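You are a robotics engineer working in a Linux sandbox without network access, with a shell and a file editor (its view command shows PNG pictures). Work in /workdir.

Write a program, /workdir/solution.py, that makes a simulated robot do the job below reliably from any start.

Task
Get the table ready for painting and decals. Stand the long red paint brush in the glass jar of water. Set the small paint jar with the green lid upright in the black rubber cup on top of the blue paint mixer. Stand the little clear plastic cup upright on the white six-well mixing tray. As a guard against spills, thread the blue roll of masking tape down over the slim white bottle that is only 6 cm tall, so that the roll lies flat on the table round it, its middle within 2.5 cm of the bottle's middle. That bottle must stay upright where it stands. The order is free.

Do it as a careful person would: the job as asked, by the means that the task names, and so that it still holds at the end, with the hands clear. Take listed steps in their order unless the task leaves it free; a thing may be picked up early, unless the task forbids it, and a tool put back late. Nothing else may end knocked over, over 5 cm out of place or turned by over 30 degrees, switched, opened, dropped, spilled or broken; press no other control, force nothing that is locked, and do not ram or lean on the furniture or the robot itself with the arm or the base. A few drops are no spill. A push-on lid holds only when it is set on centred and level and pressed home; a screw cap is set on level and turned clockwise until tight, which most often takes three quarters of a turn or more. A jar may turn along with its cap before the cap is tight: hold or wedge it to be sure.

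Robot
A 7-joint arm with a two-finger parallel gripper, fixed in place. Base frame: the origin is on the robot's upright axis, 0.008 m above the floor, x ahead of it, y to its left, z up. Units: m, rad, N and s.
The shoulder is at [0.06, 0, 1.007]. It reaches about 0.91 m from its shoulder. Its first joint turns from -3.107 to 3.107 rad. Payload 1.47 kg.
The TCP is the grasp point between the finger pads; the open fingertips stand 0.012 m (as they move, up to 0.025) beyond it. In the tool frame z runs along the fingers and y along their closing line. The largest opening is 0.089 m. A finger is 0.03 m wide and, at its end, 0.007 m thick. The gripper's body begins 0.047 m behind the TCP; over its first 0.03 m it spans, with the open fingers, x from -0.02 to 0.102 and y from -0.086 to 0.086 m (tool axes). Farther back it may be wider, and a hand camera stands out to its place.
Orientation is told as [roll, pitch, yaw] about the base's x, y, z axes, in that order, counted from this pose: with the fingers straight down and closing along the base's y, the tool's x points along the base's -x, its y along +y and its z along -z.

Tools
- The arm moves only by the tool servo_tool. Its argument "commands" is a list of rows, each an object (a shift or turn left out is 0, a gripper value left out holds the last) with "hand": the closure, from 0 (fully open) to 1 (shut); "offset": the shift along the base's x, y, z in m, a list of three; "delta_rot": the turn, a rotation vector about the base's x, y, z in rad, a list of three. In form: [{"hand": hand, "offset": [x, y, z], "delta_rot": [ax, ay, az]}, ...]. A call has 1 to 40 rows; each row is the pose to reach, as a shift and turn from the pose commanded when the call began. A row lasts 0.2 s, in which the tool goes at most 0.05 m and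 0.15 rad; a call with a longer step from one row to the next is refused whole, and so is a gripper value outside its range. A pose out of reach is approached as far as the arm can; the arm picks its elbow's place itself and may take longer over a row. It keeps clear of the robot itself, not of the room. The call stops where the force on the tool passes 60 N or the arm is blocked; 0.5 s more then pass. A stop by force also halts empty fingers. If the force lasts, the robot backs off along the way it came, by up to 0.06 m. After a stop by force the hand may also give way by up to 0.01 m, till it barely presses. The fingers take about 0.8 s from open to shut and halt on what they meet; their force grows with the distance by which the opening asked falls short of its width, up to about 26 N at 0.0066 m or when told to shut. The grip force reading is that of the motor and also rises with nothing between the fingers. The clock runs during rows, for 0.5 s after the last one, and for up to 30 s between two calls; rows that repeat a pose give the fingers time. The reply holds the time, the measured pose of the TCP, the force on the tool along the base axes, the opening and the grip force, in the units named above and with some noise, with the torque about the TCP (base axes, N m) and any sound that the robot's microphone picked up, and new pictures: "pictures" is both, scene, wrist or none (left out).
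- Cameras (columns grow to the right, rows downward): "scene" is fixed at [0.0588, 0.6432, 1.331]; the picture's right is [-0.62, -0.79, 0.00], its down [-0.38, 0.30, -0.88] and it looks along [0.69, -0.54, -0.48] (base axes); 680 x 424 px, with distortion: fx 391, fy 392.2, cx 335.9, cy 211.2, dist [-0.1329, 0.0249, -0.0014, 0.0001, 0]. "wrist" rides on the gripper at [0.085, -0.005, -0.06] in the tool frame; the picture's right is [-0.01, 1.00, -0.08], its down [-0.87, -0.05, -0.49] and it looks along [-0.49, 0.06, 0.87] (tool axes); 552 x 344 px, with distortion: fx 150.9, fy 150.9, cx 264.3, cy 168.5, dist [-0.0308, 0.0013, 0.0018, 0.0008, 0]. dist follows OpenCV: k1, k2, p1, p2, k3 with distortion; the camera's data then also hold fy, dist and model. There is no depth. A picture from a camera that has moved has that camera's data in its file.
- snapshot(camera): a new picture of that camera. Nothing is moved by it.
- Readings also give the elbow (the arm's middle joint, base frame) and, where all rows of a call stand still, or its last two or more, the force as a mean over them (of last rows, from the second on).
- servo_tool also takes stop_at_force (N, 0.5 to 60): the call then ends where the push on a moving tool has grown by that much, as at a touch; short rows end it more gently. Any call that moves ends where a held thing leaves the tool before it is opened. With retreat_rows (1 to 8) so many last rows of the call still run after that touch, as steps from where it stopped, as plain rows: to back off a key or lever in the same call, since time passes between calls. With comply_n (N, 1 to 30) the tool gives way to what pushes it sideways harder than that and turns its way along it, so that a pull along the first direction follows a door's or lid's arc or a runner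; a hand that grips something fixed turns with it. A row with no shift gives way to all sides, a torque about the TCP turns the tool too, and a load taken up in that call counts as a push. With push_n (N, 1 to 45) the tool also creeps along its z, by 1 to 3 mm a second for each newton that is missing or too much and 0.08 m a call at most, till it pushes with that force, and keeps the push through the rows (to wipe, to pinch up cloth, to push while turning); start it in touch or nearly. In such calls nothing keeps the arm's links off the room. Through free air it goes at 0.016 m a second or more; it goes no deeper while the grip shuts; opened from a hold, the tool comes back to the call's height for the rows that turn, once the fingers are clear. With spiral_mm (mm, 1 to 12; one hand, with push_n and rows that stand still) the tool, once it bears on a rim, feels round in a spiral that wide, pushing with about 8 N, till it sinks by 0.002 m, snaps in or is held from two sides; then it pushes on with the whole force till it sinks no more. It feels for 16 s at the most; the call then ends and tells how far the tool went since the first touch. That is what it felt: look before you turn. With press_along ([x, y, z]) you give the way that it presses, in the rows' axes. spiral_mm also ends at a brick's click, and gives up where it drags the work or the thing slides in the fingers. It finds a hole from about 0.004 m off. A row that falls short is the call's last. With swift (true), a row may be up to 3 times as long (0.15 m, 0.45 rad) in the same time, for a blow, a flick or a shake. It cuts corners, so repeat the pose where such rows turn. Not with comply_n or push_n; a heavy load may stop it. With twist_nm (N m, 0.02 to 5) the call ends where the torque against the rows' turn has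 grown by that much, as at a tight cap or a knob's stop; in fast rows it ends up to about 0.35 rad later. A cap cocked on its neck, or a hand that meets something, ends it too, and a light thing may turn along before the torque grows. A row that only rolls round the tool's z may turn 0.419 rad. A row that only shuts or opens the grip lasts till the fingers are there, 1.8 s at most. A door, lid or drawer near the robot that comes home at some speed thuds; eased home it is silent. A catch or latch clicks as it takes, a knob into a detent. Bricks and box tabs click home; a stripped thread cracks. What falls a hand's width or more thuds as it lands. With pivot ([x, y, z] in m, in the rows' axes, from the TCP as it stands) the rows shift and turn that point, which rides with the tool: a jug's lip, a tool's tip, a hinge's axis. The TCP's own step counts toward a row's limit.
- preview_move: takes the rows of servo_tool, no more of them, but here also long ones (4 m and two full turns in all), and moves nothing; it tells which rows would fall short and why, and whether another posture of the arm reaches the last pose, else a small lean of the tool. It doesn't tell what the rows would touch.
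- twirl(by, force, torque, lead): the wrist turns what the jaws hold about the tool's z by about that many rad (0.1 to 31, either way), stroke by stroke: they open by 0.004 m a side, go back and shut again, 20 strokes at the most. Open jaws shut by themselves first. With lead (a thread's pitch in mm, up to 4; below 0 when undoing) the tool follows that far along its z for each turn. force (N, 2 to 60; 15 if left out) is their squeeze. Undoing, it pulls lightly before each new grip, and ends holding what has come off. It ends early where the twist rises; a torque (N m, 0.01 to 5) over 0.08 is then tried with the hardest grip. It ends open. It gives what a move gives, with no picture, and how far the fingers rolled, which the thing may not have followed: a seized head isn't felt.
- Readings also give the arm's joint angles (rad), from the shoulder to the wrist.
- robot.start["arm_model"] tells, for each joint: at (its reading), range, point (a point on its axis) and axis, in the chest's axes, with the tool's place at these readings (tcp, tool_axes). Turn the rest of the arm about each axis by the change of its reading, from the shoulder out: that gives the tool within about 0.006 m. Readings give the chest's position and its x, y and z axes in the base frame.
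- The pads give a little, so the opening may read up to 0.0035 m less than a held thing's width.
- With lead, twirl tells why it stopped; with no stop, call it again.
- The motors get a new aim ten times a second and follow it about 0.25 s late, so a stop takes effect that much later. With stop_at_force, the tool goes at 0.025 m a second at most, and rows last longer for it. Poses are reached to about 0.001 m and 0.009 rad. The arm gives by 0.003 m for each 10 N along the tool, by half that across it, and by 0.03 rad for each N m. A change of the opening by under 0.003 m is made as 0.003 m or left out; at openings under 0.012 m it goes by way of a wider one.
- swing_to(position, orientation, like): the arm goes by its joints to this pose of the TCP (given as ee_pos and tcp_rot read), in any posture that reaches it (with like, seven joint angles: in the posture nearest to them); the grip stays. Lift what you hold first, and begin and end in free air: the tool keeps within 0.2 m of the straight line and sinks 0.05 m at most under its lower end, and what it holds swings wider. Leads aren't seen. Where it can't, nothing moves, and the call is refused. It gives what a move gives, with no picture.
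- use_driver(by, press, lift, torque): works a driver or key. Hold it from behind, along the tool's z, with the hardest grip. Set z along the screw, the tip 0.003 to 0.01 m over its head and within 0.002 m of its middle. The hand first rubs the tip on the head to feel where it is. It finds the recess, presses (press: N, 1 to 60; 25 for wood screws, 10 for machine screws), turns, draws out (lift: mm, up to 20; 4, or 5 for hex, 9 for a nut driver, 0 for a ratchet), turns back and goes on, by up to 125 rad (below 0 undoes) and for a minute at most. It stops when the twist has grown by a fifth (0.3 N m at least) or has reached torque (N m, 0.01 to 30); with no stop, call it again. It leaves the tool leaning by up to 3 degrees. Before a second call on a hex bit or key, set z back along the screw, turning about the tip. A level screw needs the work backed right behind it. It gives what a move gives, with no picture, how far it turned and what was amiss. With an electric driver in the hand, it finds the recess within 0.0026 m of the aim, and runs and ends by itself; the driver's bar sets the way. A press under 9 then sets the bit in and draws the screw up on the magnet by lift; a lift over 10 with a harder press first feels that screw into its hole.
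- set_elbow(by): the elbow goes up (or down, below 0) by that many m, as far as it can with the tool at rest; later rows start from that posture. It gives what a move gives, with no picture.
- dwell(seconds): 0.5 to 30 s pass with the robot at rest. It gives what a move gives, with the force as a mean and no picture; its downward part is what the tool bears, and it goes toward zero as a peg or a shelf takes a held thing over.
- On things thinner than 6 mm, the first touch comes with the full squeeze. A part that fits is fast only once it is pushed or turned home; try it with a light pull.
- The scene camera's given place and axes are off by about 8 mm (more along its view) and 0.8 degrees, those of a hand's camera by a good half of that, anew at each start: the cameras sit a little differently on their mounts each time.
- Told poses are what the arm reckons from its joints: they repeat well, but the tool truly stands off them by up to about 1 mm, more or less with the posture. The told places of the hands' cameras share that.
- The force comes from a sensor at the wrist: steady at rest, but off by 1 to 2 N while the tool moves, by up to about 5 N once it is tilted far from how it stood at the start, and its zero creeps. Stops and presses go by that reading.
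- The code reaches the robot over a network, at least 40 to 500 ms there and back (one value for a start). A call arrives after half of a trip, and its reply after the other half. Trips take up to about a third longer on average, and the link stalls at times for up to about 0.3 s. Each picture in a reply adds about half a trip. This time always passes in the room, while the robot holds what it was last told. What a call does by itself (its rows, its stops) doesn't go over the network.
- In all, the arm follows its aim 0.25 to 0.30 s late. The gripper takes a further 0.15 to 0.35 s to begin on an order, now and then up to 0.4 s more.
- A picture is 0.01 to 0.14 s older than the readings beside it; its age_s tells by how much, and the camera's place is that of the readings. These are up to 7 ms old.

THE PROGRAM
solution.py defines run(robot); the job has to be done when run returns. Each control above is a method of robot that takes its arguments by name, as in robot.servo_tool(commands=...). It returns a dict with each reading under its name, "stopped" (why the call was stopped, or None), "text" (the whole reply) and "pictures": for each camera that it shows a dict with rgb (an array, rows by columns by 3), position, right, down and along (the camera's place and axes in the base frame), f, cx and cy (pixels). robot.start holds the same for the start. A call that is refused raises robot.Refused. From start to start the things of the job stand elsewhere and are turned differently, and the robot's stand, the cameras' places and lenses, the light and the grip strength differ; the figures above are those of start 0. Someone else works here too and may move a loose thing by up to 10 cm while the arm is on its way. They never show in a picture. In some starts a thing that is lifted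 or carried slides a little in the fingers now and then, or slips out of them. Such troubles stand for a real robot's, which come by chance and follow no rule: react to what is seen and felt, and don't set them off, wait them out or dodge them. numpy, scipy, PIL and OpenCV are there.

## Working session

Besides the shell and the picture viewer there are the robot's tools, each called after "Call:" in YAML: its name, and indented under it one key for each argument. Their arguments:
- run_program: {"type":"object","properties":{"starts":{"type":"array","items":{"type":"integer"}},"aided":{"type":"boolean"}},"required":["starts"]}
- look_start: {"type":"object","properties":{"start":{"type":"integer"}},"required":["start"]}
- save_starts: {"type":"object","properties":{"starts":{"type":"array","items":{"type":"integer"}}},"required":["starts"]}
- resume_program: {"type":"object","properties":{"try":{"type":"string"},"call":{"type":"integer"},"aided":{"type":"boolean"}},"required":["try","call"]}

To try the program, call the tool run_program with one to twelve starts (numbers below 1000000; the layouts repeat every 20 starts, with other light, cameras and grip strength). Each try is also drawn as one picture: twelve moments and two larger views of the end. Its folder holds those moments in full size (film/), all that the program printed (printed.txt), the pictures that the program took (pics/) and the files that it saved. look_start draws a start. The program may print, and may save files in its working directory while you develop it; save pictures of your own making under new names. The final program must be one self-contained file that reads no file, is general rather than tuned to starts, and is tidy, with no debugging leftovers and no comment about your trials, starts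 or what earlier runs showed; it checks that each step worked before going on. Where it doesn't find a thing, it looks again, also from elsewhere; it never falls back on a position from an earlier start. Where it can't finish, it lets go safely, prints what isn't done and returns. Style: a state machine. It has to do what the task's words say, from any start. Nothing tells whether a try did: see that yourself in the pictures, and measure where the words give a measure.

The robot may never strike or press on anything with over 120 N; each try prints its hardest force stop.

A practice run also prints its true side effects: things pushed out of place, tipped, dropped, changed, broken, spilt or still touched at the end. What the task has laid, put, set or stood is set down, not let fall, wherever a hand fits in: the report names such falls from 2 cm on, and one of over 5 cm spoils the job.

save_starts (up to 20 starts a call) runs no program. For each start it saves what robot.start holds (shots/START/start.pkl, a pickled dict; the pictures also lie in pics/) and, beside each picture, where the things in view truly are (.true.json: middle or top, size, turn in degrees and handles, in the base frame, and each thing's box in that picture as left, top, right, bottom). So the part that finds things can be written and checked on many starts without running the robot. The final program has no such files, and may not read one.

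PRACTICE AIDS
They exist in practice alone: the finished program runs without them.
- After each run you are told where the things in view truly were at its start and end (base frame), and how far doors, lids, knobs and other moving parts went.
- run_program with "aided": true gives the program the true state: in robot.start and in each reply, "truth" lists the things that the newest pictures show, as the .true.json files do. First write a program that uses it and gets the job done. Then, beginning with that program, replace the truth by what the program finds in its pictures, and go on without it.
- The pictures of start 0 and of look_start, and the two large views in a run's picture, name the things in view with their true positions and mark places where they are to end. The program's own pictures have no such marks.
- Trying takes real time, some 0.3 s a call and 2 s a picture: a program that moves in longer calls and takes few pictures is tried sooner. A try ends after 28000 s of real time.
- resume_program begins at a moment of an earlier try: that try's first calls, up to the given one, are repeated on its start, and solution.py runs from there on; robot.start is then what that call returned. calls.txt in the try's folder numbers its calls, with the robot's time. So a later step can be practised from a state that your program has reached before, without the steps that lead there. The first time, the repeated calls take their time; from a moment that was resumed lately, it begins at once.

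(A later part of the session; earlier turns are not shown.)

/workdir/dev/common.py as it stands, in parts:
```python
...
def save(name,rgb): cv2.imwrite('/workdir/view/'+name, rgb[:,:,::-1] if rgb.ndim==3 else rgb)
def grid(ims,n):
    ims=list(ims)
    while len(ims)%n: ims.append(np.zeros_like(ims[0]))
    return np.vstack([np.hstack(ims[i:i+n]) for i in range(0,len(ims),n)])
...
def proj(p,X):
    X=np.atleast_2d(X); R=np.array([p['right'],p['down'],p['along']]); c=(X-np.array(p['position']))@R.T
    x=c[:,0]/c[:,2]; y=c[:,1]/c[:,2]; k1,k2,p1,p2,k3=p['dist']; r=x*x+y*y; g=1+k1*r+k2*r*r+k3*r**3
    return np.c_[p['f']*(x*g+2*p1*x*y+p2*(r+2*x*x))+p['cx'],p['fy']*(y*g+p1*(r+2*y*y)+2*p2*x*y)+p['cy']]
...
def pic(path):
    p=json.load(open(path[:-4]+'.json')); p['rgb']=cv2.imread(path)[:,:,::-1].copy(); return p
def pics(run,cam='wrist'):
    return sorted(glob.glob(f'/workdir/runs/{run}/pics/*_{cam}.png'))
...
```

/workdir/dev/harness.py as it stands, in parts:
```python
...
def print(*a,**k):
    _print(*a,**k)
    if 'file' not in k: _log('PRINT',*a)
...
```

Call:
run_program:
  starts: [100,101,102,103,104,105,106,107,108,109]

```text
start 100: the program ran to its end; ended at 275 s after 133 calls; force stops 0; side effects: none; picture: runs/018_start100/film.png
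truly, at the start (base frame, m): paint brush middle [0.379, 0.068, 0.755], turned 138.0 degrees; rinsing jar middle [0.735, 0.018, 0.793], turned -60.0 degrees; paint jar middle [0.535, 0.076, 0.772], turned -59.0 degrees; rubber cup of the mixer top [0.607, -0.027, 0.835], turned -49.0 degrees; mixing cup middle [0.335, 0.191, 0.771], turned 68.0 degrees; six-well mixing tray middle [0.665, 0.458, 0.757], turned -132.0 degrees; masking tape middle [0.433, 0.232, 0.764], turned -49.0 degrees; white work table top [0.27, 0.555, 0.752], turned -49.0 degrees; decal solution bottle middle [0.551, 0.203, 0.782], turned -49.0 degrees; brush cap middle [0.269, 0.474, 0.791], turned 15.0 degrees; front seat base middle [0.251, 0.355, 0.757], turned 48.0 degrees; half-round file middle [0.215, 0.378, 0.757], turned -93.0 degrees; sprue nippers middle [0.305, 0.362, 0.758], turned -49.0 degrees; front seat base middle [0.273, 0.288, 0.757], turned 13.0 degrees; spare wheel carrier middle [0.237, 0.417, 0.755], turned -49.0 degrees; cement bottle middle [0.269, 0.474, 0.781], turned 15.0 degrees
truly, at the end (base frame, m): paint brush middle [0.753, 0.016, 0.826], turned 170.0 degrees; rinsing jar middle [0.735, 0.018, 0.793], turned -60.0 degrees; paint jar middle [0.606, -0.027, 0.855], turned -71.0 degrees; rubber cup of the mixer top [0.607, -0.027, 0.835], turned -49.0 degrees; mixing cup middle [0.653, 0.444, 0.781], turned -64.0 degrees; six-well mixing tray middle [0.665, 0.458, 0.757], turned -132.0 degrees; masking tape middle [0.553, 0.188, 0.764], turned -99.0 degrees; white work table top [0.27, 0.555, 0.752], turned -49.0 degrees; decal solution bottle middle [0.551, 0.203, 0.782], turned -49.0 degrees; jar lid middle [0.606, -0.027, 0.873], turned -71.0 degrees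; bottle cap middle [0.551, 0.203, 0.81], turned -49.0 degrees; mixer cup middle [0.607, -0.027, 0.834], slid to -0.0 (shut 0.0, open 0.004); paint mixer middle [0.607, -0.027, 0.788], turned -49.0 degrees; model seat middle [0.413, 0.319, 0.765], turned 127.0 degrees; model seat middle [0.432, 0.332, 0.765], turned 120.0 degrees; jar lid middle [0.525, 0.34, 0.79], turned -34.0 degrees
truly, parts that move: nipper handle turns from 0 (shut) to 19 (open) degrees: -0 at the start, -0 to -0 on the way, -0 at the end; mixer cup slides from 0 (shut) to 4 (open) mm: -0 at the start, -0 to 0.4 on the way, -0 at the end; mixer switch turns from -14 (shut) to 14 (open) degrees: -14 at the start, -14 to -14 on the way, -14 at the end; desk lamp switch slides from 0 (shut) to 2 (open) mm: -0 at the start, -0 to -0 on the way, -0 at the end

start 101: the program ran to its end; ended at 258 s after 131 calls; force stops 0; side effects: none; picture: runs/018_start101/film.png
truly, at the start (base frame, m): paint brush middle [0.546, -0.085, 0.767], turned 140.0 degrees; rinsing jar middle [0.822, -0.023, 0.805], turned -58.0 degrees; paint jar middle [0.603, 0.053, 0.784], turned -62.0 degrees; rubber cup of the mixer top [0.674, -0.061, 0.847], turned -48.0 degrees; mixing cup middle [0.435, 0.103, 0.783], turned 158.0 degrees; six-well mixing tray middle [0.724, 0.414, 0.769], turned 169.0 degrees; masking tape middle [0.496, 0.196, 0.776], turned -48.0 degrees; white work table top [0.327, 0.515, 0.764], turned -48.0 degrees; decal solution bottle middle [0.615, 0.169, 0.794], turned -48.0 degrees; brush cap middle [0.328, 0.434, 0.803], turned 16.0 degrees; sprue nippers middle [0.366, 0.323, 0.77], turned -48.0 degrees; nipper handle middle [0.396, 0.307, 0.77], turned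 to -0.0 degrees (shut 0.0, open 19.0); front seat base middle [0.335, 0.248, 0.769], turned 14.0 degrees; front seat base middle [0.312, 0.315, 0.769], turned 49.0 degrees; model seat middle [0.455, 0.27, 0.777], turned 129.0 degrees; model seat middle [0.474, 0.284, 0.777], turned 122.0 degrees
truly, at the end (base frame, m): paint brush middle [0.84, -0.024, 0.838], turned 176.0 degrees; rinsing jar middle [0.822, -0.023, 0.805], turned -58.0 degrees; paint jar middle [0.673, -0.061, 0.867], turned -62.0 degrees; rubber cup of the mixer top [0.674, -0.061, 0.847], turned -48.0 degrees; mixing cup middle [0.706, 0.418, 0.793], turned 122.0 degrees; six-well mixing tray middle [0.724, 0.414, 0.769], turned 169.0 degrees; masking tape middle [0.617, 0.152, 0.776], turned -63.0 degrees; white work table top [0.327, 0.515, 0.764], turned -48.0 degrees; decal solution bottle middle [0.615, 0.169, 0.794], turned -48.0 degrees; bottle cap middle [0.615, 0.169, 0.822], turned -48.0 degrees; jar lid middle [0.673, -0.061, 0.885], turned -62.0 degrees; model seat middle [0.455, 0.27, 0.777], turned 129.0 degrees; mixer cup middle [0.674, -0.061, 0.846], slid to -0.0 (shut 0.0, open 0.004); front seat base middle [0.335, 0.248, 0.769], turned 14.0 degrees; model seat middle [0.474, 0.284, 0.777], turned 122.0 degrees; seat painting stick middle [0.463, 0.277, 0.765], turned 36.0 degrees
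truly, parts that move: nipper handle turns from 0 (shut) to 19 (open) degrees: -0 at the start, -0 to -0 on the way, -0 at the end; mixer cup slides from 0 (shut) to 4 (open) mm: -0 at the start, -0 to 0.2 on the way, -0 at the end; mixer switch turns from -14 (shut) to 14 (open) degrees: -14 at the start, -14 to -14 on the way, -14 at the end; desk lamp switch slides from 0 (shut) to 2 (open) mm: -0 at the start, -0 to -0 on the way, -0 at the end

start 102: the program ran to its end; ended at 294 s after 139 calls; force stops 0; side effects: none; picture: runs/018_start102/film.png
truly, at the start (base frame, m): paint brush middle [0.315, -0.249, 0.765], turned 80.0 degrees; rinsing jar middle [0.481, -0.598, 0.803], turned -95.0 degrees; paint jar middle [0.37, -0.401, 0.782], turned -108.0 degrees; rubber cup of the mixer top [0.361, -0.521, 0.845], turned -93.0 degrees; mixing cup middle [0.283, -0.144, 0.78], turned -140.0 degrees; six-well mixing tray middle [0.692, -0.207, 0.767], turned -90.0 degrees; masking tape middle [0.418, -0.214, 0.774], turned -93.0 degrees; white work table top [0.528, 0.131, 0.762], turned -93.0 degrees; decal solution bottle middle [0.482, -0.317, 0.792], turned -93.0 degrees; mixer cup middle [0.361, -0.521, 0.843], slid to -0.0 (shut 0.0, open 0.004); jar lid middle [0.37, -0.401, 0.8], turned -108.0 degrees; mixer switch middle [0.298, -0.547, 0.793], turned to -14.0 degrees (shut -14.0, open 14.0); paint mixer middle [0.361, -0.521, 0.798], turned -93.0 degrees; bottle cap middle [0.482, -0.317, 0.82], turned -93.0 degrees; paint mixer plug middle [0.41, -0.722, 0.902], turned 177.0 degrees; paint mixer cord middle [0.407, -0.665, 0.791]
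truly, at the end (base frame, m): paint brush middle [0.487, -0.614, 0.836], turned 116.0 degrees; rinsing jar middle [0.481, -0.598, 0.803], turned -95.0 degrees; paint jar middle [0.36, -0.52, 0.865], turned -119.0 degrees; rubber cup of the mixer top [0.361, -0.521, 0.844], turned -93.0 degrees; mixing cup middle [0.693, -0.225, 0.79], turned -174.0 degrees; six-well mixing tray middle [0.692, -0.207, 0.767], turned -90.0 degrees; masking tape middle [0.491, -0.304, 0.774], turned -67.0 degrees; white work table top [0.528, 0.131, 0.762], turned -93.0 degrees; decal solution bottle middle [0.482, -0.317, 0.792], turned -93.0 degrees; bottle cap middle [0.482, -0.317, 0.82], turned -93.0 degrees; jar lid middle [0.36, -0.52, 0.882], turned -119.0 degrees; model seat middle [0.443, -0.132, 0.774], turned 84.0 degrees; mixer cup middle [0.361, -0.521, 0.843], slid to -0.0 (shut 0.0, open 0.004); model seat middle [0.465, -0.136, 0.774], turned 77.0 degrees; seat painting stick middle [0.453, -0.134, 0.763], turned -9.0 degrees; model seat middle [0.488, -0.14, 0.774], turned 82.0 degrees
truly, parts that move: mixer cup slides from 0 (shut) to 4 (open) mm: -0 at the start, -0 to 0.7 on the way, -0 at the end; mixer switch turns from -14 (shut) to 14 (open) degrees: -14 at the start, -14 to -14 on the way, -14 at the end; nipper handle turns from 0 (shut) to 19 (open) degrees: -0 at the start, -0 to -0 on the way, -0 at the end; desk lamp switch slides from 0 (shut) to 2 (open) mm: -0 at the start, -0 to -0 on the way, -0 at the end

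start 103: the program ran to its end; ended at 282 s after 131 calls; force stops 0; side effects: none; picture: runs/018_start103/film.png
truly, at the start (base frame, m): paint brush middle [0.507, 0.094, 0.77], turned -28.0 degrees; rinsing jar middle [0.811, 0.102, 0.808], turned -49.0 degrees; paint jar middle [0.574, 0.141, 0.788], turned -46.0 degrees; rubber cup of the mixer top [0.678, 0.051, 0.85], turned -40.0 degrees; mixing cup middle [0.409, 0.182, 0.786], turned 67.0 degrees; six-well mixing tray middle [0.594, 0.492, 0.772], turned -147.0 degrees; masking tape middle [0.466, 0.281, 0.78], turned -40.0 degrees; white work table top [0.256, 0.575, 0.767], turned -40.0 degrees; decal solution bottle middle [0.588, 0.27, 0.798], turned -40.0 degrees; mixer cup middle [0.678, 0.051, 0.849], slid to -0.0 (shut 0.0, open 0.004); jar lid middle [0.574, 0.141, 0.805], turned -46.0 degrees; paint mixer middle [0.678, 0.051, 0.804], turned -40.0 degrees
truly, at the end (base frame, m): paint brush middle [0.829, 0.101, 0.842], turned 177.0 degrees; rinsing jar middle [0.811, 0.102, 0.808], turned -49.0 degrees; paint jar middle [0.678, 0.05, 0.871], turned 14.0 degrees; rubber cup of the mixer top [0.678, 0.051, 0.85], turned -40.0 degrees; mixing cup middle [0.579, 0.481, 0.796], turned 44.0 degrees; six-well mixing tray middle [0.594, 0.492, 0.772], turned -147.0 degrees; masking tape middle [0.595, 0.253, 0.78], turned -39.0 degrees; white work table top [0.256, 0.575, 0.767], turned -40.0 degrees; decal solution bottle middle [0.588, 0.27, 0.798], turned -40.0 degrees; front seat base middle [0.3, 0.311, 0.773], turned 22.0 degrees; model seat middle [0.416, 0.349, 0.78], turned 137.0 degrees; model seat middle [0.432, 0.365, 0.78], turned 130.0 degrees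; seat painting stick middle [0.423, 0.356, 0.768], turned 44.0 degrees; nipper handle middle [0.352, 0.378, 0.774], turned to -0.0 degrees (shut 0.0, open 19.0); bottle cap middle [0.588, 0.27, 0.825], turned -40.0 degrees; sprue nippers middle [0.32, 0.39, 0.774], turned -40.0 degrees
truly, parts that move: mixer cup slides from 0 (shut) to 4 (open) mm: -0 at the start, -0 to 0.1 on the way, -0 at the end; mixer switch turns from -14 (shut) to 14 (open) degrees: -14 at the start, -14 to -14 on the way, -14 at the end; nipper handle turns from 0 (shut) to 19 (open) degrees: -0 at the start, -0 to -0 on the way, -0 at the end; desk lamp switch slides from 0 (shut) to 2 (open) mm: -0 at the start, -0 to -0 on the way, -0 at the end

start 104: the program ran to its end; ended at 267 s after 133 calls; force stops 0; side effects: none; picture: runs/018_start104/film.png
truly, at the start (base frame, m): paint brush middle [0.423, 0.084, 0.755], turned -54.0 degrees; rinsing jar middle [0.751, 0.043, 0.793], turned -64.0 degrees; paint jar middle [0.533, 0.1, 0.772], turned -63.0 degrees; rubber cup of the mixer top [0.62, -0.005, 0.835], turned -45.0 degrees; mixing cup middle [0.338, 0.114, 0.771], turned 24.0 degrees; six-well mixing tray middle [0.569, 0.491, 0.757], turned -13.0 degrees; masking tape middle [0.427, 0.241, 0.764], turned -45.0 degrees; white work table top [0.241, 0.551, 0.752], turned -45.0 degrees; decal solution bottle middle [0.548, 0.221, 0.782], turned -45.0 degrees; bottle cap middle [0.548, 0.221, 0.81], turned -45.0 degrees; front seat base middle [0.264, 0.284, 0.757], turned 17.0 degrees; jar lid middle [0.511, 0.355, 0.79], turned -30.0 degrees; nipper handle middle [0.321, 0.347, 0.758], turned to -0.0 degrees (shut 0.0, open 19.0);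 model seat middle [0.413, 0.349, 0.765], turned 137.0 degrees; sprue nippers middle [0.29, 0.361, 0.758], turned -45.0 degrees; jar lid middle [0.533, 0.1, 0.79], turned -63.0 degrees
truly, at the end (base frame, m): paint brush middle [0.768, 0.04, 0.826], turned 168.0 degrees; rinsing jar middle [0.751, 0.043, 0.793], turned -64.0 degrees; paint jar middle [0.619, -0.004, 0.855], turned -75.0 degrees; rubber cup of the mixer top [0.62, -0.005, 0.835], turned -45.0 degrees; mixing cup middle [0.55, 0.496, 0.781], turned 179.0 degrees; six-well mixing tray middle [0.569, 0.491, 0.757], turned -13.0 degrees; masking tape middle [0.553, 0.206, 0.764], turned -82.0 degrees; white work table top [0.241, 0.551, 0.752], turned -45.0 degrees; decal solution bottle middle [0.548, 0.221, 0.782], turned -45.0 degrees; bottle cap middle [0.548, 0.221, 0.81], turned -45.0 degrees; jar lid middle [0.619, -0.004, 0.873], turned -75.0 degrees; mixer cup middle [0.62, -0.005, 0.834], slid to -0.0 (shut 0.0, open 0.004); paint mixer middle [0.62, -0.005, 0.788], turned -45.0 degrees; mixer switch middle [0.599, -0.07, 0.784], turned to -14.0 degrees (shut -14.0, open 14.0); jar lid middle [0.511, 0.355, 0.79], turned -30.0 degrees; model seat middle [0.413, 0.349, 0.765], turned 137.0 degrees
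truly, parts that move: nipper handle turns from 0 (shut) to 19 (open) degrees: -0 at the start, -0 to -0 on the way, -0 at the end; mixer cup slides from 0 (shut) to 4 (open) mm: -0 at the start, -0 to 0.1 on the way, -0 at the end; mixer switch turns from -14 (shut) to 14 (open) degrees: -14 at the start, -14 to -14 on the way, -14 at the end; desk lamp switch slides from 0 (shut) to 2 (open) mm: -0 at the start, -0 to -0 on the way, -0 at the end

start 105: the program ran to its end; ended at 286 s after 131 calls; force stops 0; side effects: none; picture: runs/018_start105/film.png
truly, at the start (base frame, m): paint brush middle [0.45, 0.034, 0.773], turned 139.0 degrees; rinsing jar middle [0.764, -0.032, 0.811], turned -37.0 degrees; paint jar middle [0.544, 0.046, 0.79], turned -44.0 degrees; rubber cup of the mixer top [0.63, -0.058, 0.853], turned -50.0 degrees; mixing cup middle [0.338, 0.137, 0.789], turned -29.0 degrees; six-well mixing tray middle [0.678, 0.379, 0.775], turned -138.0 degrees; masking tape middle [0.463, 0.206, 0.783], turned -50.0 degrees; white work table top [0.308, 0.532, 0.77], turned -50.0 degrees; decal solution bottle middle [0.58, 0.174, 0.8], turned -50.0 degrees; brush cap middle [0.305, 0.451, 0.809], turned 14.0 degrees; cement bottle middle [0.305, 0.451, 0.799], turned 14.0 degrees; sprue nippers middle [0.338, 0.339, 0.776], turned -50.0 degrees; front seat base middle [0.284, 0.333, 0.775], turned 47.0 degrees; nipper handle middle [0.367, 0.322, 0.776], turned to -0.0 degrees (shut 0.0, open 19.0); model truck body middle [0.239, 0.513, 0.784], turned -22.0 degrees; rear seat base middle [0.219, 0.423, 0.774], turned -60.0 degrees
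truly, at the end (base frame, m): paint brush middle [0.781, -0.037, 0.845], turned 163.0 degrees; rinsing jar middle [0.764, -0.032, 0.811], turned -37.0 degrees; paint jar middle [0.629, -0.058, 0.873], turned -44.0 degrees; rubber cup of the mixer top [0.63, -0.058, 0.853], turned -50.0 degrees; mixing cup middle [0.691, 0.391, 0.799], turned 137.0 degrees; six-well mixing tray middle [0.678, 0.379, 0.775], turned -138.0 degrees; masking tape middle [0.584, 0.156, 0.783], turned -63.0 degrees; white work table top [0.308, 0.532, 0.77], turned -50.0 degrees; decal solution bottle middle [0.58, 0.174, 0.8], turned -50.0 degrees; bottle cap middle [0.58, 0.174, 0.828], turned -50.0 degrees; jar lid middle [0.629, -0.058, 0.891], turned -44.0 degrees; mixer cup middle [0.63, -0.058, 0.852], slid to -0.0 (shut 0.0, open 0.004); model seat middle [0.414, 0.278, 0.783], turned 134.0 degrees; paint mixer middle [0.63, -0.058, 0.806], turned -50.0 degrees; model seat middle [0.431, 0.293, 0.783], turned 127.0 degrees; seat painting stick middle [0.421, 0.285, 0.771], turned 41.0 degrees
truly, parts that move: nipper handle turns from 0 (shut) to 19 (open) degrees: -0 at the start, -0 to -0 on the way, -0 at the end; mixer cup slides from 0 (shut) to 4 (open) mm: -0 at the start, -0 to -0 on the way, -0 at the end; mixer switch turns from -14 (shut) to 14 (open) degrees: -14 at the start, -14 to -14 on the way, -14 at the end; desk lamp switch slides from 0 (shut) to 2 (open) mm: -0 at the start, -0 to -0 on the way, -0 at the end

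start 106: the program ran to its end; ended at 274 s after 137 calls; force stops 0; side effects: none; picture: runs/018_start106/film.png
truly, at the start (base frame, m): paint brush middle [0.401, 0.058, 0.761], turned 134.0 degrees; rinsing jar middle [0.733, 0.1, 0.798], turned -44.0 degrees; paint jar middle [0.52, 0.143, 0.778], turned -25.0 degrees; rubber cup of the mixer top [0.6, 0.049, 0.84], turned -40.0 degrees; mixing cup middle [0.344, 0.171, 0.776], turned 54.0 degrees; six-well mixing tray middle [0.554, 0.488, 0.762], turned 167.0 degrees; masking tape middle [0.388, 0.278, 0.77], turned -40.0 degrees; decal solution bottle middle [0.509, 0.268, 0.788], turned -40.0 degrees; mixer cup middle [0.6, 0.049, 0.839], slid to -0.0 (shut 0.0, open 0.004); mixer switch middle [0.584, -0.018, 0.789], turned to -14.0 degrees (shut -14.0, open 14.0); paint mixer middle [0.6, 0.049, 0.794], turned -40.0 degrees; jar lid middle [0.52, 0.143, 0.795], turned -25.0 degrees; paint mixer plug middle [0.791, -0.032, 0.897], turned -130.0 degrees; paint mixer cord middle [0.743, 0.0, 0.786]; bottle cap middle [0.509, 0.268, 0.815], turned -40.0 degrees
truly, at the end (base frame, m): paint brush middle [0.751, 0.101, 0.832], turned -180.0 degrees; rinsing jar middle [0.733, 0.1, 0.798], turned -44.0 degrees; paint jar middle [0.6, 0.049, 0.861], turned -37.0 degrees; rubber cup of the mixer top [0.6, 0.049, 0.84], turned -40.0 degrees; mixing cup middle [0.537, 0.492, 0.786], turned 10.0 degrees; six-well mixing tray middle [0.554, 0.488, 0.762], turned 167.0 degrees; masking tape middle [0.514, 0.252, 0.77], turned -77.0 degrees; white work table top [0.177, 0.571, 0.757], turned -40.0 degrees; decal solution bottle middle [0.509, 0.268, 0.788], turned -40.0 degrees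; bottle cap middle [0.509, 0.268, 0.815], turned -40.0 degrees; jar lid middle [0.6, 0.049, 0.878], turned -37.0 degrees; mixer cup middle [0.6, 0.049, 0.839], slid to -0.0 (shut 0.0, open 0.004); paint mixer middle [0.6, 0.049, 0.794], turned -40.0 degrees; model seat middle [0.337, 0.346, 0.77], turned 137.0 degrees; mixer switch middle [0.584, -0.018, 0.789], turned to -14.0 degrees (shut -14.0, open 14.0); model seat middle [0.354, 0.362, 0.77], turned 130.0 degrees
truly, parts that move: mixer cup slides from 0 (shut) to 4 (open) mm: -0 at the start, -0 to 0.4 on the way, -0 at the end; mixer switch turns from -14 (shut) to 14 (open) degrees: -14 at the start, -14 to -14 on the way, -14 at the end; nipper handle turns from 0 (shut) to 19 (open) degrees: -0 at the start, -0 to -0 on the way, -0 at the end; desk lamp switch slides from 0 (shut) to 2 (open) mm: -0 at the start, -0 to -0 on the way, -0 at the end

start 107: the program ran to its end; ended at 273 s after 129 calls; force stops 0; side effects: none; picture: runs/018_start107/film.png
truly, at the start (base frame, m): paint brush middle [0.466, 0.094, 0.765], turned -44.0 degrees; rinsing jar middle [0.748, 0.115, 0.803], turned -29.0 degrees; paint jar middle [0.539, 0.14, 0.782], turned -31.0 degrees; rubber cup of the mixer top [0.627, 0.06, 0.845], turned -42.0 degrees; mixing cup middle [0.46, 0.179, 0.781], turned -60.0 degrees; six-well mixing tray middle [0.568, 0.553, 0.767], turned 64.0 degrees; masking tape middle [0.423, 0.297, 0.775], turned -42.0 degrees; white work table top [0.223, 0.598, 0.762], turned -42.0 degrees; decal solution bottle middle [0.544, 0.282, 0.792], turned -42.0 degrees; bottle cap middle [0.544, 0.282, 0.82], turned -42.0 degrees; jar lid middle [0.539, 0.14,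 0.8], turned -31.0 degrees; jar lid middle [0.502, 0.415, 0.8], turned -27.0 degrees; mixer cup middle [0.627, 0.06, 0.844], slid to -0.0 (shut 0.0, open 0.004); model seat middle [0.375, 0.367, 0.775], turned 135.0 degrees; paint jar middle [0.502, 0.415, 0.782], turned -27.0 degrees; model seat middle [0.392, 0.383, 0.775], turned 128.0 degrees
truly, at the end (base frame, m): paint brush middle [0.766, 0.114, 0.837], turned 179.0 degrees; rinsing jar middle [0.748, 0.115, 0.803], turned -29.0 degrees; paint jar middle [0.626, 0.06, 0.865], turned -43.0 degrees; rubber cup of the mixer top [0.627, 0.06, 0.845], turned -42.0 degrees; mixing cup middle [0.576, 0.568, 0.791], turned -85.0 degrees; six-well mixing tray middle [0.569, 0.553, 0.767], turned 64.0 degrees; masking tape middle [0.548, 0.265, 0.775], turned -67.0 degrees; white work table top [0.223, 0.598, 0.762], turned -42.0 degrees; decal solution bottle middle [0.544, 0.282, 0.792], turned -42.0 degrees; jar lid middle [0.626, 0.06, 0.883], turned -43.0 degrees; bottle cap middle [0.544, 0.282, 0.82], turned -42.0 degrees; mixer cup middle [0.627, 0.06, 0.844], slid to -0.0 (shut 0.0, open 0.004); paint mixer middle [0.627, 0.06, 0.798], turned -42.0 degrees; model seat middle [0.375, 0.367, 0.775], turned 135.0 degrees; mixer switch middle [0.608, -0.006, 0.794], turned to -14.0 degrees (shut -14.0, open 14.0); model seat middle [0.392, 0.383, 0.775], turned 128.0 degrees
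truly, parts that move: mixer cup slides from 0 (shut) to 4 (open) mm: -0 at the start, -0 to 0.4 on the way, -0 at the end; mixer switch turns from -14 (shut) to 14 (open) degrees: -14 at the start, -14 to -14 on the way, -14 at the end; nipper handle turns from 0 (shut) to 19 (open) degrees: -0 at the start, -0 to -0 on the way, -0 at the end; desk lamp switch slides from 0 (shut) to 2 (open) mm: -0 at the start, -0 to -0 on the way, -0 at the end

start 108: the program ran to its end; ended at 273 s after 131 calls; force stops 0; side effects: none; picture: runs/018_start108/film.png
truly, at the start (base frame, m): paint brush middle [0.506, -0.112, 0.754], turned 122.0 degrees; rinsing jar middle [0.776, -0.088, 0.792], turned -69.0 degrees; paint jar middle [0.555, 0.003, 0.772], turned -67.0 degrees; rubber cup of the mixer top [0.632, -0.117, 0.834], turned -51.0 degrees; mixing cup middle [0.334, 0.149, 0.77], turned 61.0 degrees; six-well mixing tray middle [0.611, 0.422, 0.756], turned 75.0 degrees; masking tape middle [0.467, 0.149, 0.764], turned -51.0 degrees; white work table top [0.315, 0.477, 0.751], turned -51.0 degrees; decal solution bottle middle [0.584, 0.116, 0.782], turned -51.0 degrees; brush cap middle [0.312, 0.395, 0.79], turned 13.0 degrees; nipper handle middle [0.373, 0.265, 0.758], turned to -0.0 degrees (shut 0.0, open 19.0); model seat middle [0.449, 0.238, 0.764], turned 119.0 degrees; model seat middle [0.43, 0.226, 0.764], turned 126.0 degrees; model seat middle [0.468, 0.251, 0.764], turned 124.0 degrees; sprue nippers middle [0.343, 0.283, 0.758], turned -51.0 degrees; jar lid middle [0.562, 0.253, 0.789], turned -36.0 degrees
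truly, at the end (base frame, m): paint brush middle [0.793, -0.093, 0.826], turned 164.0 degrees; rinsing jar middle [0.776, -0.088, 0.792], turned -69.0 degrees; paint jar middle [0.63, -0.116, 0.855], turned -79.0 degrees; rubber cup of the mixer top [0.632, -0.117, 0.834], turned -51.0 degrees; mixing cup middle [0.609, 0.399, 0.78], turned 144.0 degrees; six-well mixing tray middle [0.611, 0.422, 0.756], turned 75.0 degrees; masking tape middle [0.58, 0.131, 0.764], turned -23.0 degrees; white work table top [0.315, 0.477, 0.751], turned -51.0 degrees; decal solution bottle middle [0.584, 0.116, 0.782], turned -51.0 degrees; bottle cap middle [0.584, 0.116, 0.809], turned -51.0 degrees; jar lid middle [0.63, -0.116, 0.872], turned -79.0 degrees; mixer cup middle [0.632, -0.117, 0.833], slid to -0.0 (shut 0.0, open 0.004); model seat middle [0.43, 0.226, 0.764], turned 126.0 degrees; model seat middle [0.449, 0.238, 0.764], turned 119.0 degrees; seat painting stick middle [0.438, 0.231, 0.752], turned 33.0 degrees; paint mixer middle [0.632, -0.117, 0.788], turned -51.0 degrees
truly, parts that move: nipper handle turns from 0 (shut) to 19 (open) degrees: -0 at the start, -0 to -0 on the way, -0 at the end; mixer cup slides from 0 (shut) to 4 (open) mm: -0 at the start, -0 to 0.3 on the way, -0 at the end; mixer switch turns from -14 (shut) to 14 (open) degrees: -14 at the start, -14 to -14 on the way, -14 at the end; desk lamp switch slides from 0 (shut) to 2 (open) mm: -0 at the start, -0 to -0 on the way, -0 at the end

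start 109: the program ran to its end; ended at 294 s after 139 calls; force stops 0; side effects: none; picture: runs/018_start109/film.png
truly, at the start (base frame, m): paint brush middle [0.333, 0.3, 0.763], turned -19.0 degrees; rinsing jar middle [0.558, 0.478, 0.8], turned -19.0 degrees; paint jar middle [0.376, 0.377, 0.78], turned 1.0 degrees; rubber cup of the mixer top [0.492, 0.357, 0.842], turned -5.0 degrees; mixing cup middle [0.093, 0.301, 0.778], turned -155.0 degrees; six-well mixing tray middle [0.227, 0.722, 0.764], turned -114.0 degrees; masking tape middle [0.186, 0.421, 0.771], turned -5.0 degrees; white work table top [-0.156, 0.539, 0.759], turned -5.0 degrees; decal solution bottle middle [0.291, 0.483, 0.79], turned -5.0 degrees; bottle cap middle [0.291, 0.483, 0.817], turned -5.0 degrees; front seat base middle [0.033, 0.349, 0.765], turned 57.0 degrees; jar lid middle [0.376, 0.377, 0.797], turned 1.0 degrees; model seat middle [0.104, 0.475, 0.772], turned 179.0 degrees; nipper handle middle [0.037, 0.434, 0.766], turned to -0.0 degrees (shut 0.0, open 19.0); jar lid middle [0.177, 0.562, 0.797], turned 10.0 degrees; model seat middle [0.106, 0.498, 0.772], turned 172.0 degrees
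truly, at the end (base frame, m): paint brush middle [0.573, 0.488, 0.834], turned -145.0 degrees; rinsing jar middle [0.558, 0.478, 0.8], turned -19.0 degrees; paint jar middle [0.49, 0.357, 0.863], turned -11.0 degrees; rubber cup of the mixer top [0.492, 0.357, 0.842], turned -5.0 degrees; six-well mixing tray middle [0.227, 0.722, 0.764], turned -114.0 degrees; masking tape middle [0.302, 0.474, 0.771], turned -32.0 degrees; white work table top [-0.156, 0.539, 0.759], turned -5.0 degrees; decal solution bottle middle [0.291, 0.483, 0.79], turned -5.0 degrees; bottle cap middle [0.291, 0.483, 0.817], turned -5.0 degrees; jar lid middle [0.49, 0.357, 0.88], turned -11.0 degrees; mixer cup middle [0.492, 0.357, 0.841], slid to -0.0 (shut 0.0, open 0.004); paint mixer middle [0.492, 0.357, 0.796], turned -5.0 degrees; mixer switch middle [0.517, 0.293, 0.791], turned to -14.0 degrees (shut -14.0, open 14.0); model seat middle [0.104, 0.475, 0.772], turned 179.0 degrees; jar lid middle [0.177, 0.562, 0.797], turned 10.0 degrees; front seat base middle [0.033, 0.349, 0.765], turned 57.0 degrees
truly, parts that move: nipper handle turns from 0 (shut) to 19 (open) degrees: -0 at the start, -0 to -0 on the way, -0 at the end; mixer cup slides from 0 (shut) to 4 (open) mm: -0 at the start, -0 to -0 on the way, -0 at the end; mixer switch turns from -14 (shut) to 14 (open) degrees: -14 at the start, -14 to -14 on the way, -14 at the end; desk lamp switch slides from 0 (shut) to 2 (open) mm: -0 at the start, -0 to -0 on the way, -0 at the end
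```

```bash
cd /workdir/dev; python - <<'E'
from common import *
r='018_start109'
P=pics(r); T=np.array([0.227,0.722,0.775]); ims=[]
c=[p for p in P if np.linalg.norm(np.array(pic(p)['position'])-T)<.36][-3:]+[P[-1]]
for p in c:
    q=pic(p); u=proj(q,T)[0]; print(p[-14:],u.round())
    ims.append(cv2.warpAffine(q['rgb'],np.array([[3,0,160-3*u[0]],[0,3,160-3*u[1]]]),(320,320),flags=cv2.INTER_CUBIC))
save('a.png',grid(ims,4)); print(len(P))
E
cat ../runs/018_*/printed.txt; ls ../runs/018_start109/film
```

```text
/148_wrist.png [221.  -0.]
/150_wrist.png [258. 141.]
/153_wrist.png [310. 144.]
/165_wrist.png [ 97. 146.]
44
00_0s.png
01_22s.png
02_56s.png
03_70s.png
04_91s.png
05_113s.png
06_138s.png
07_165s.png
08_198s.png
09_223s.png
10_265s.png
11_294s.png
```

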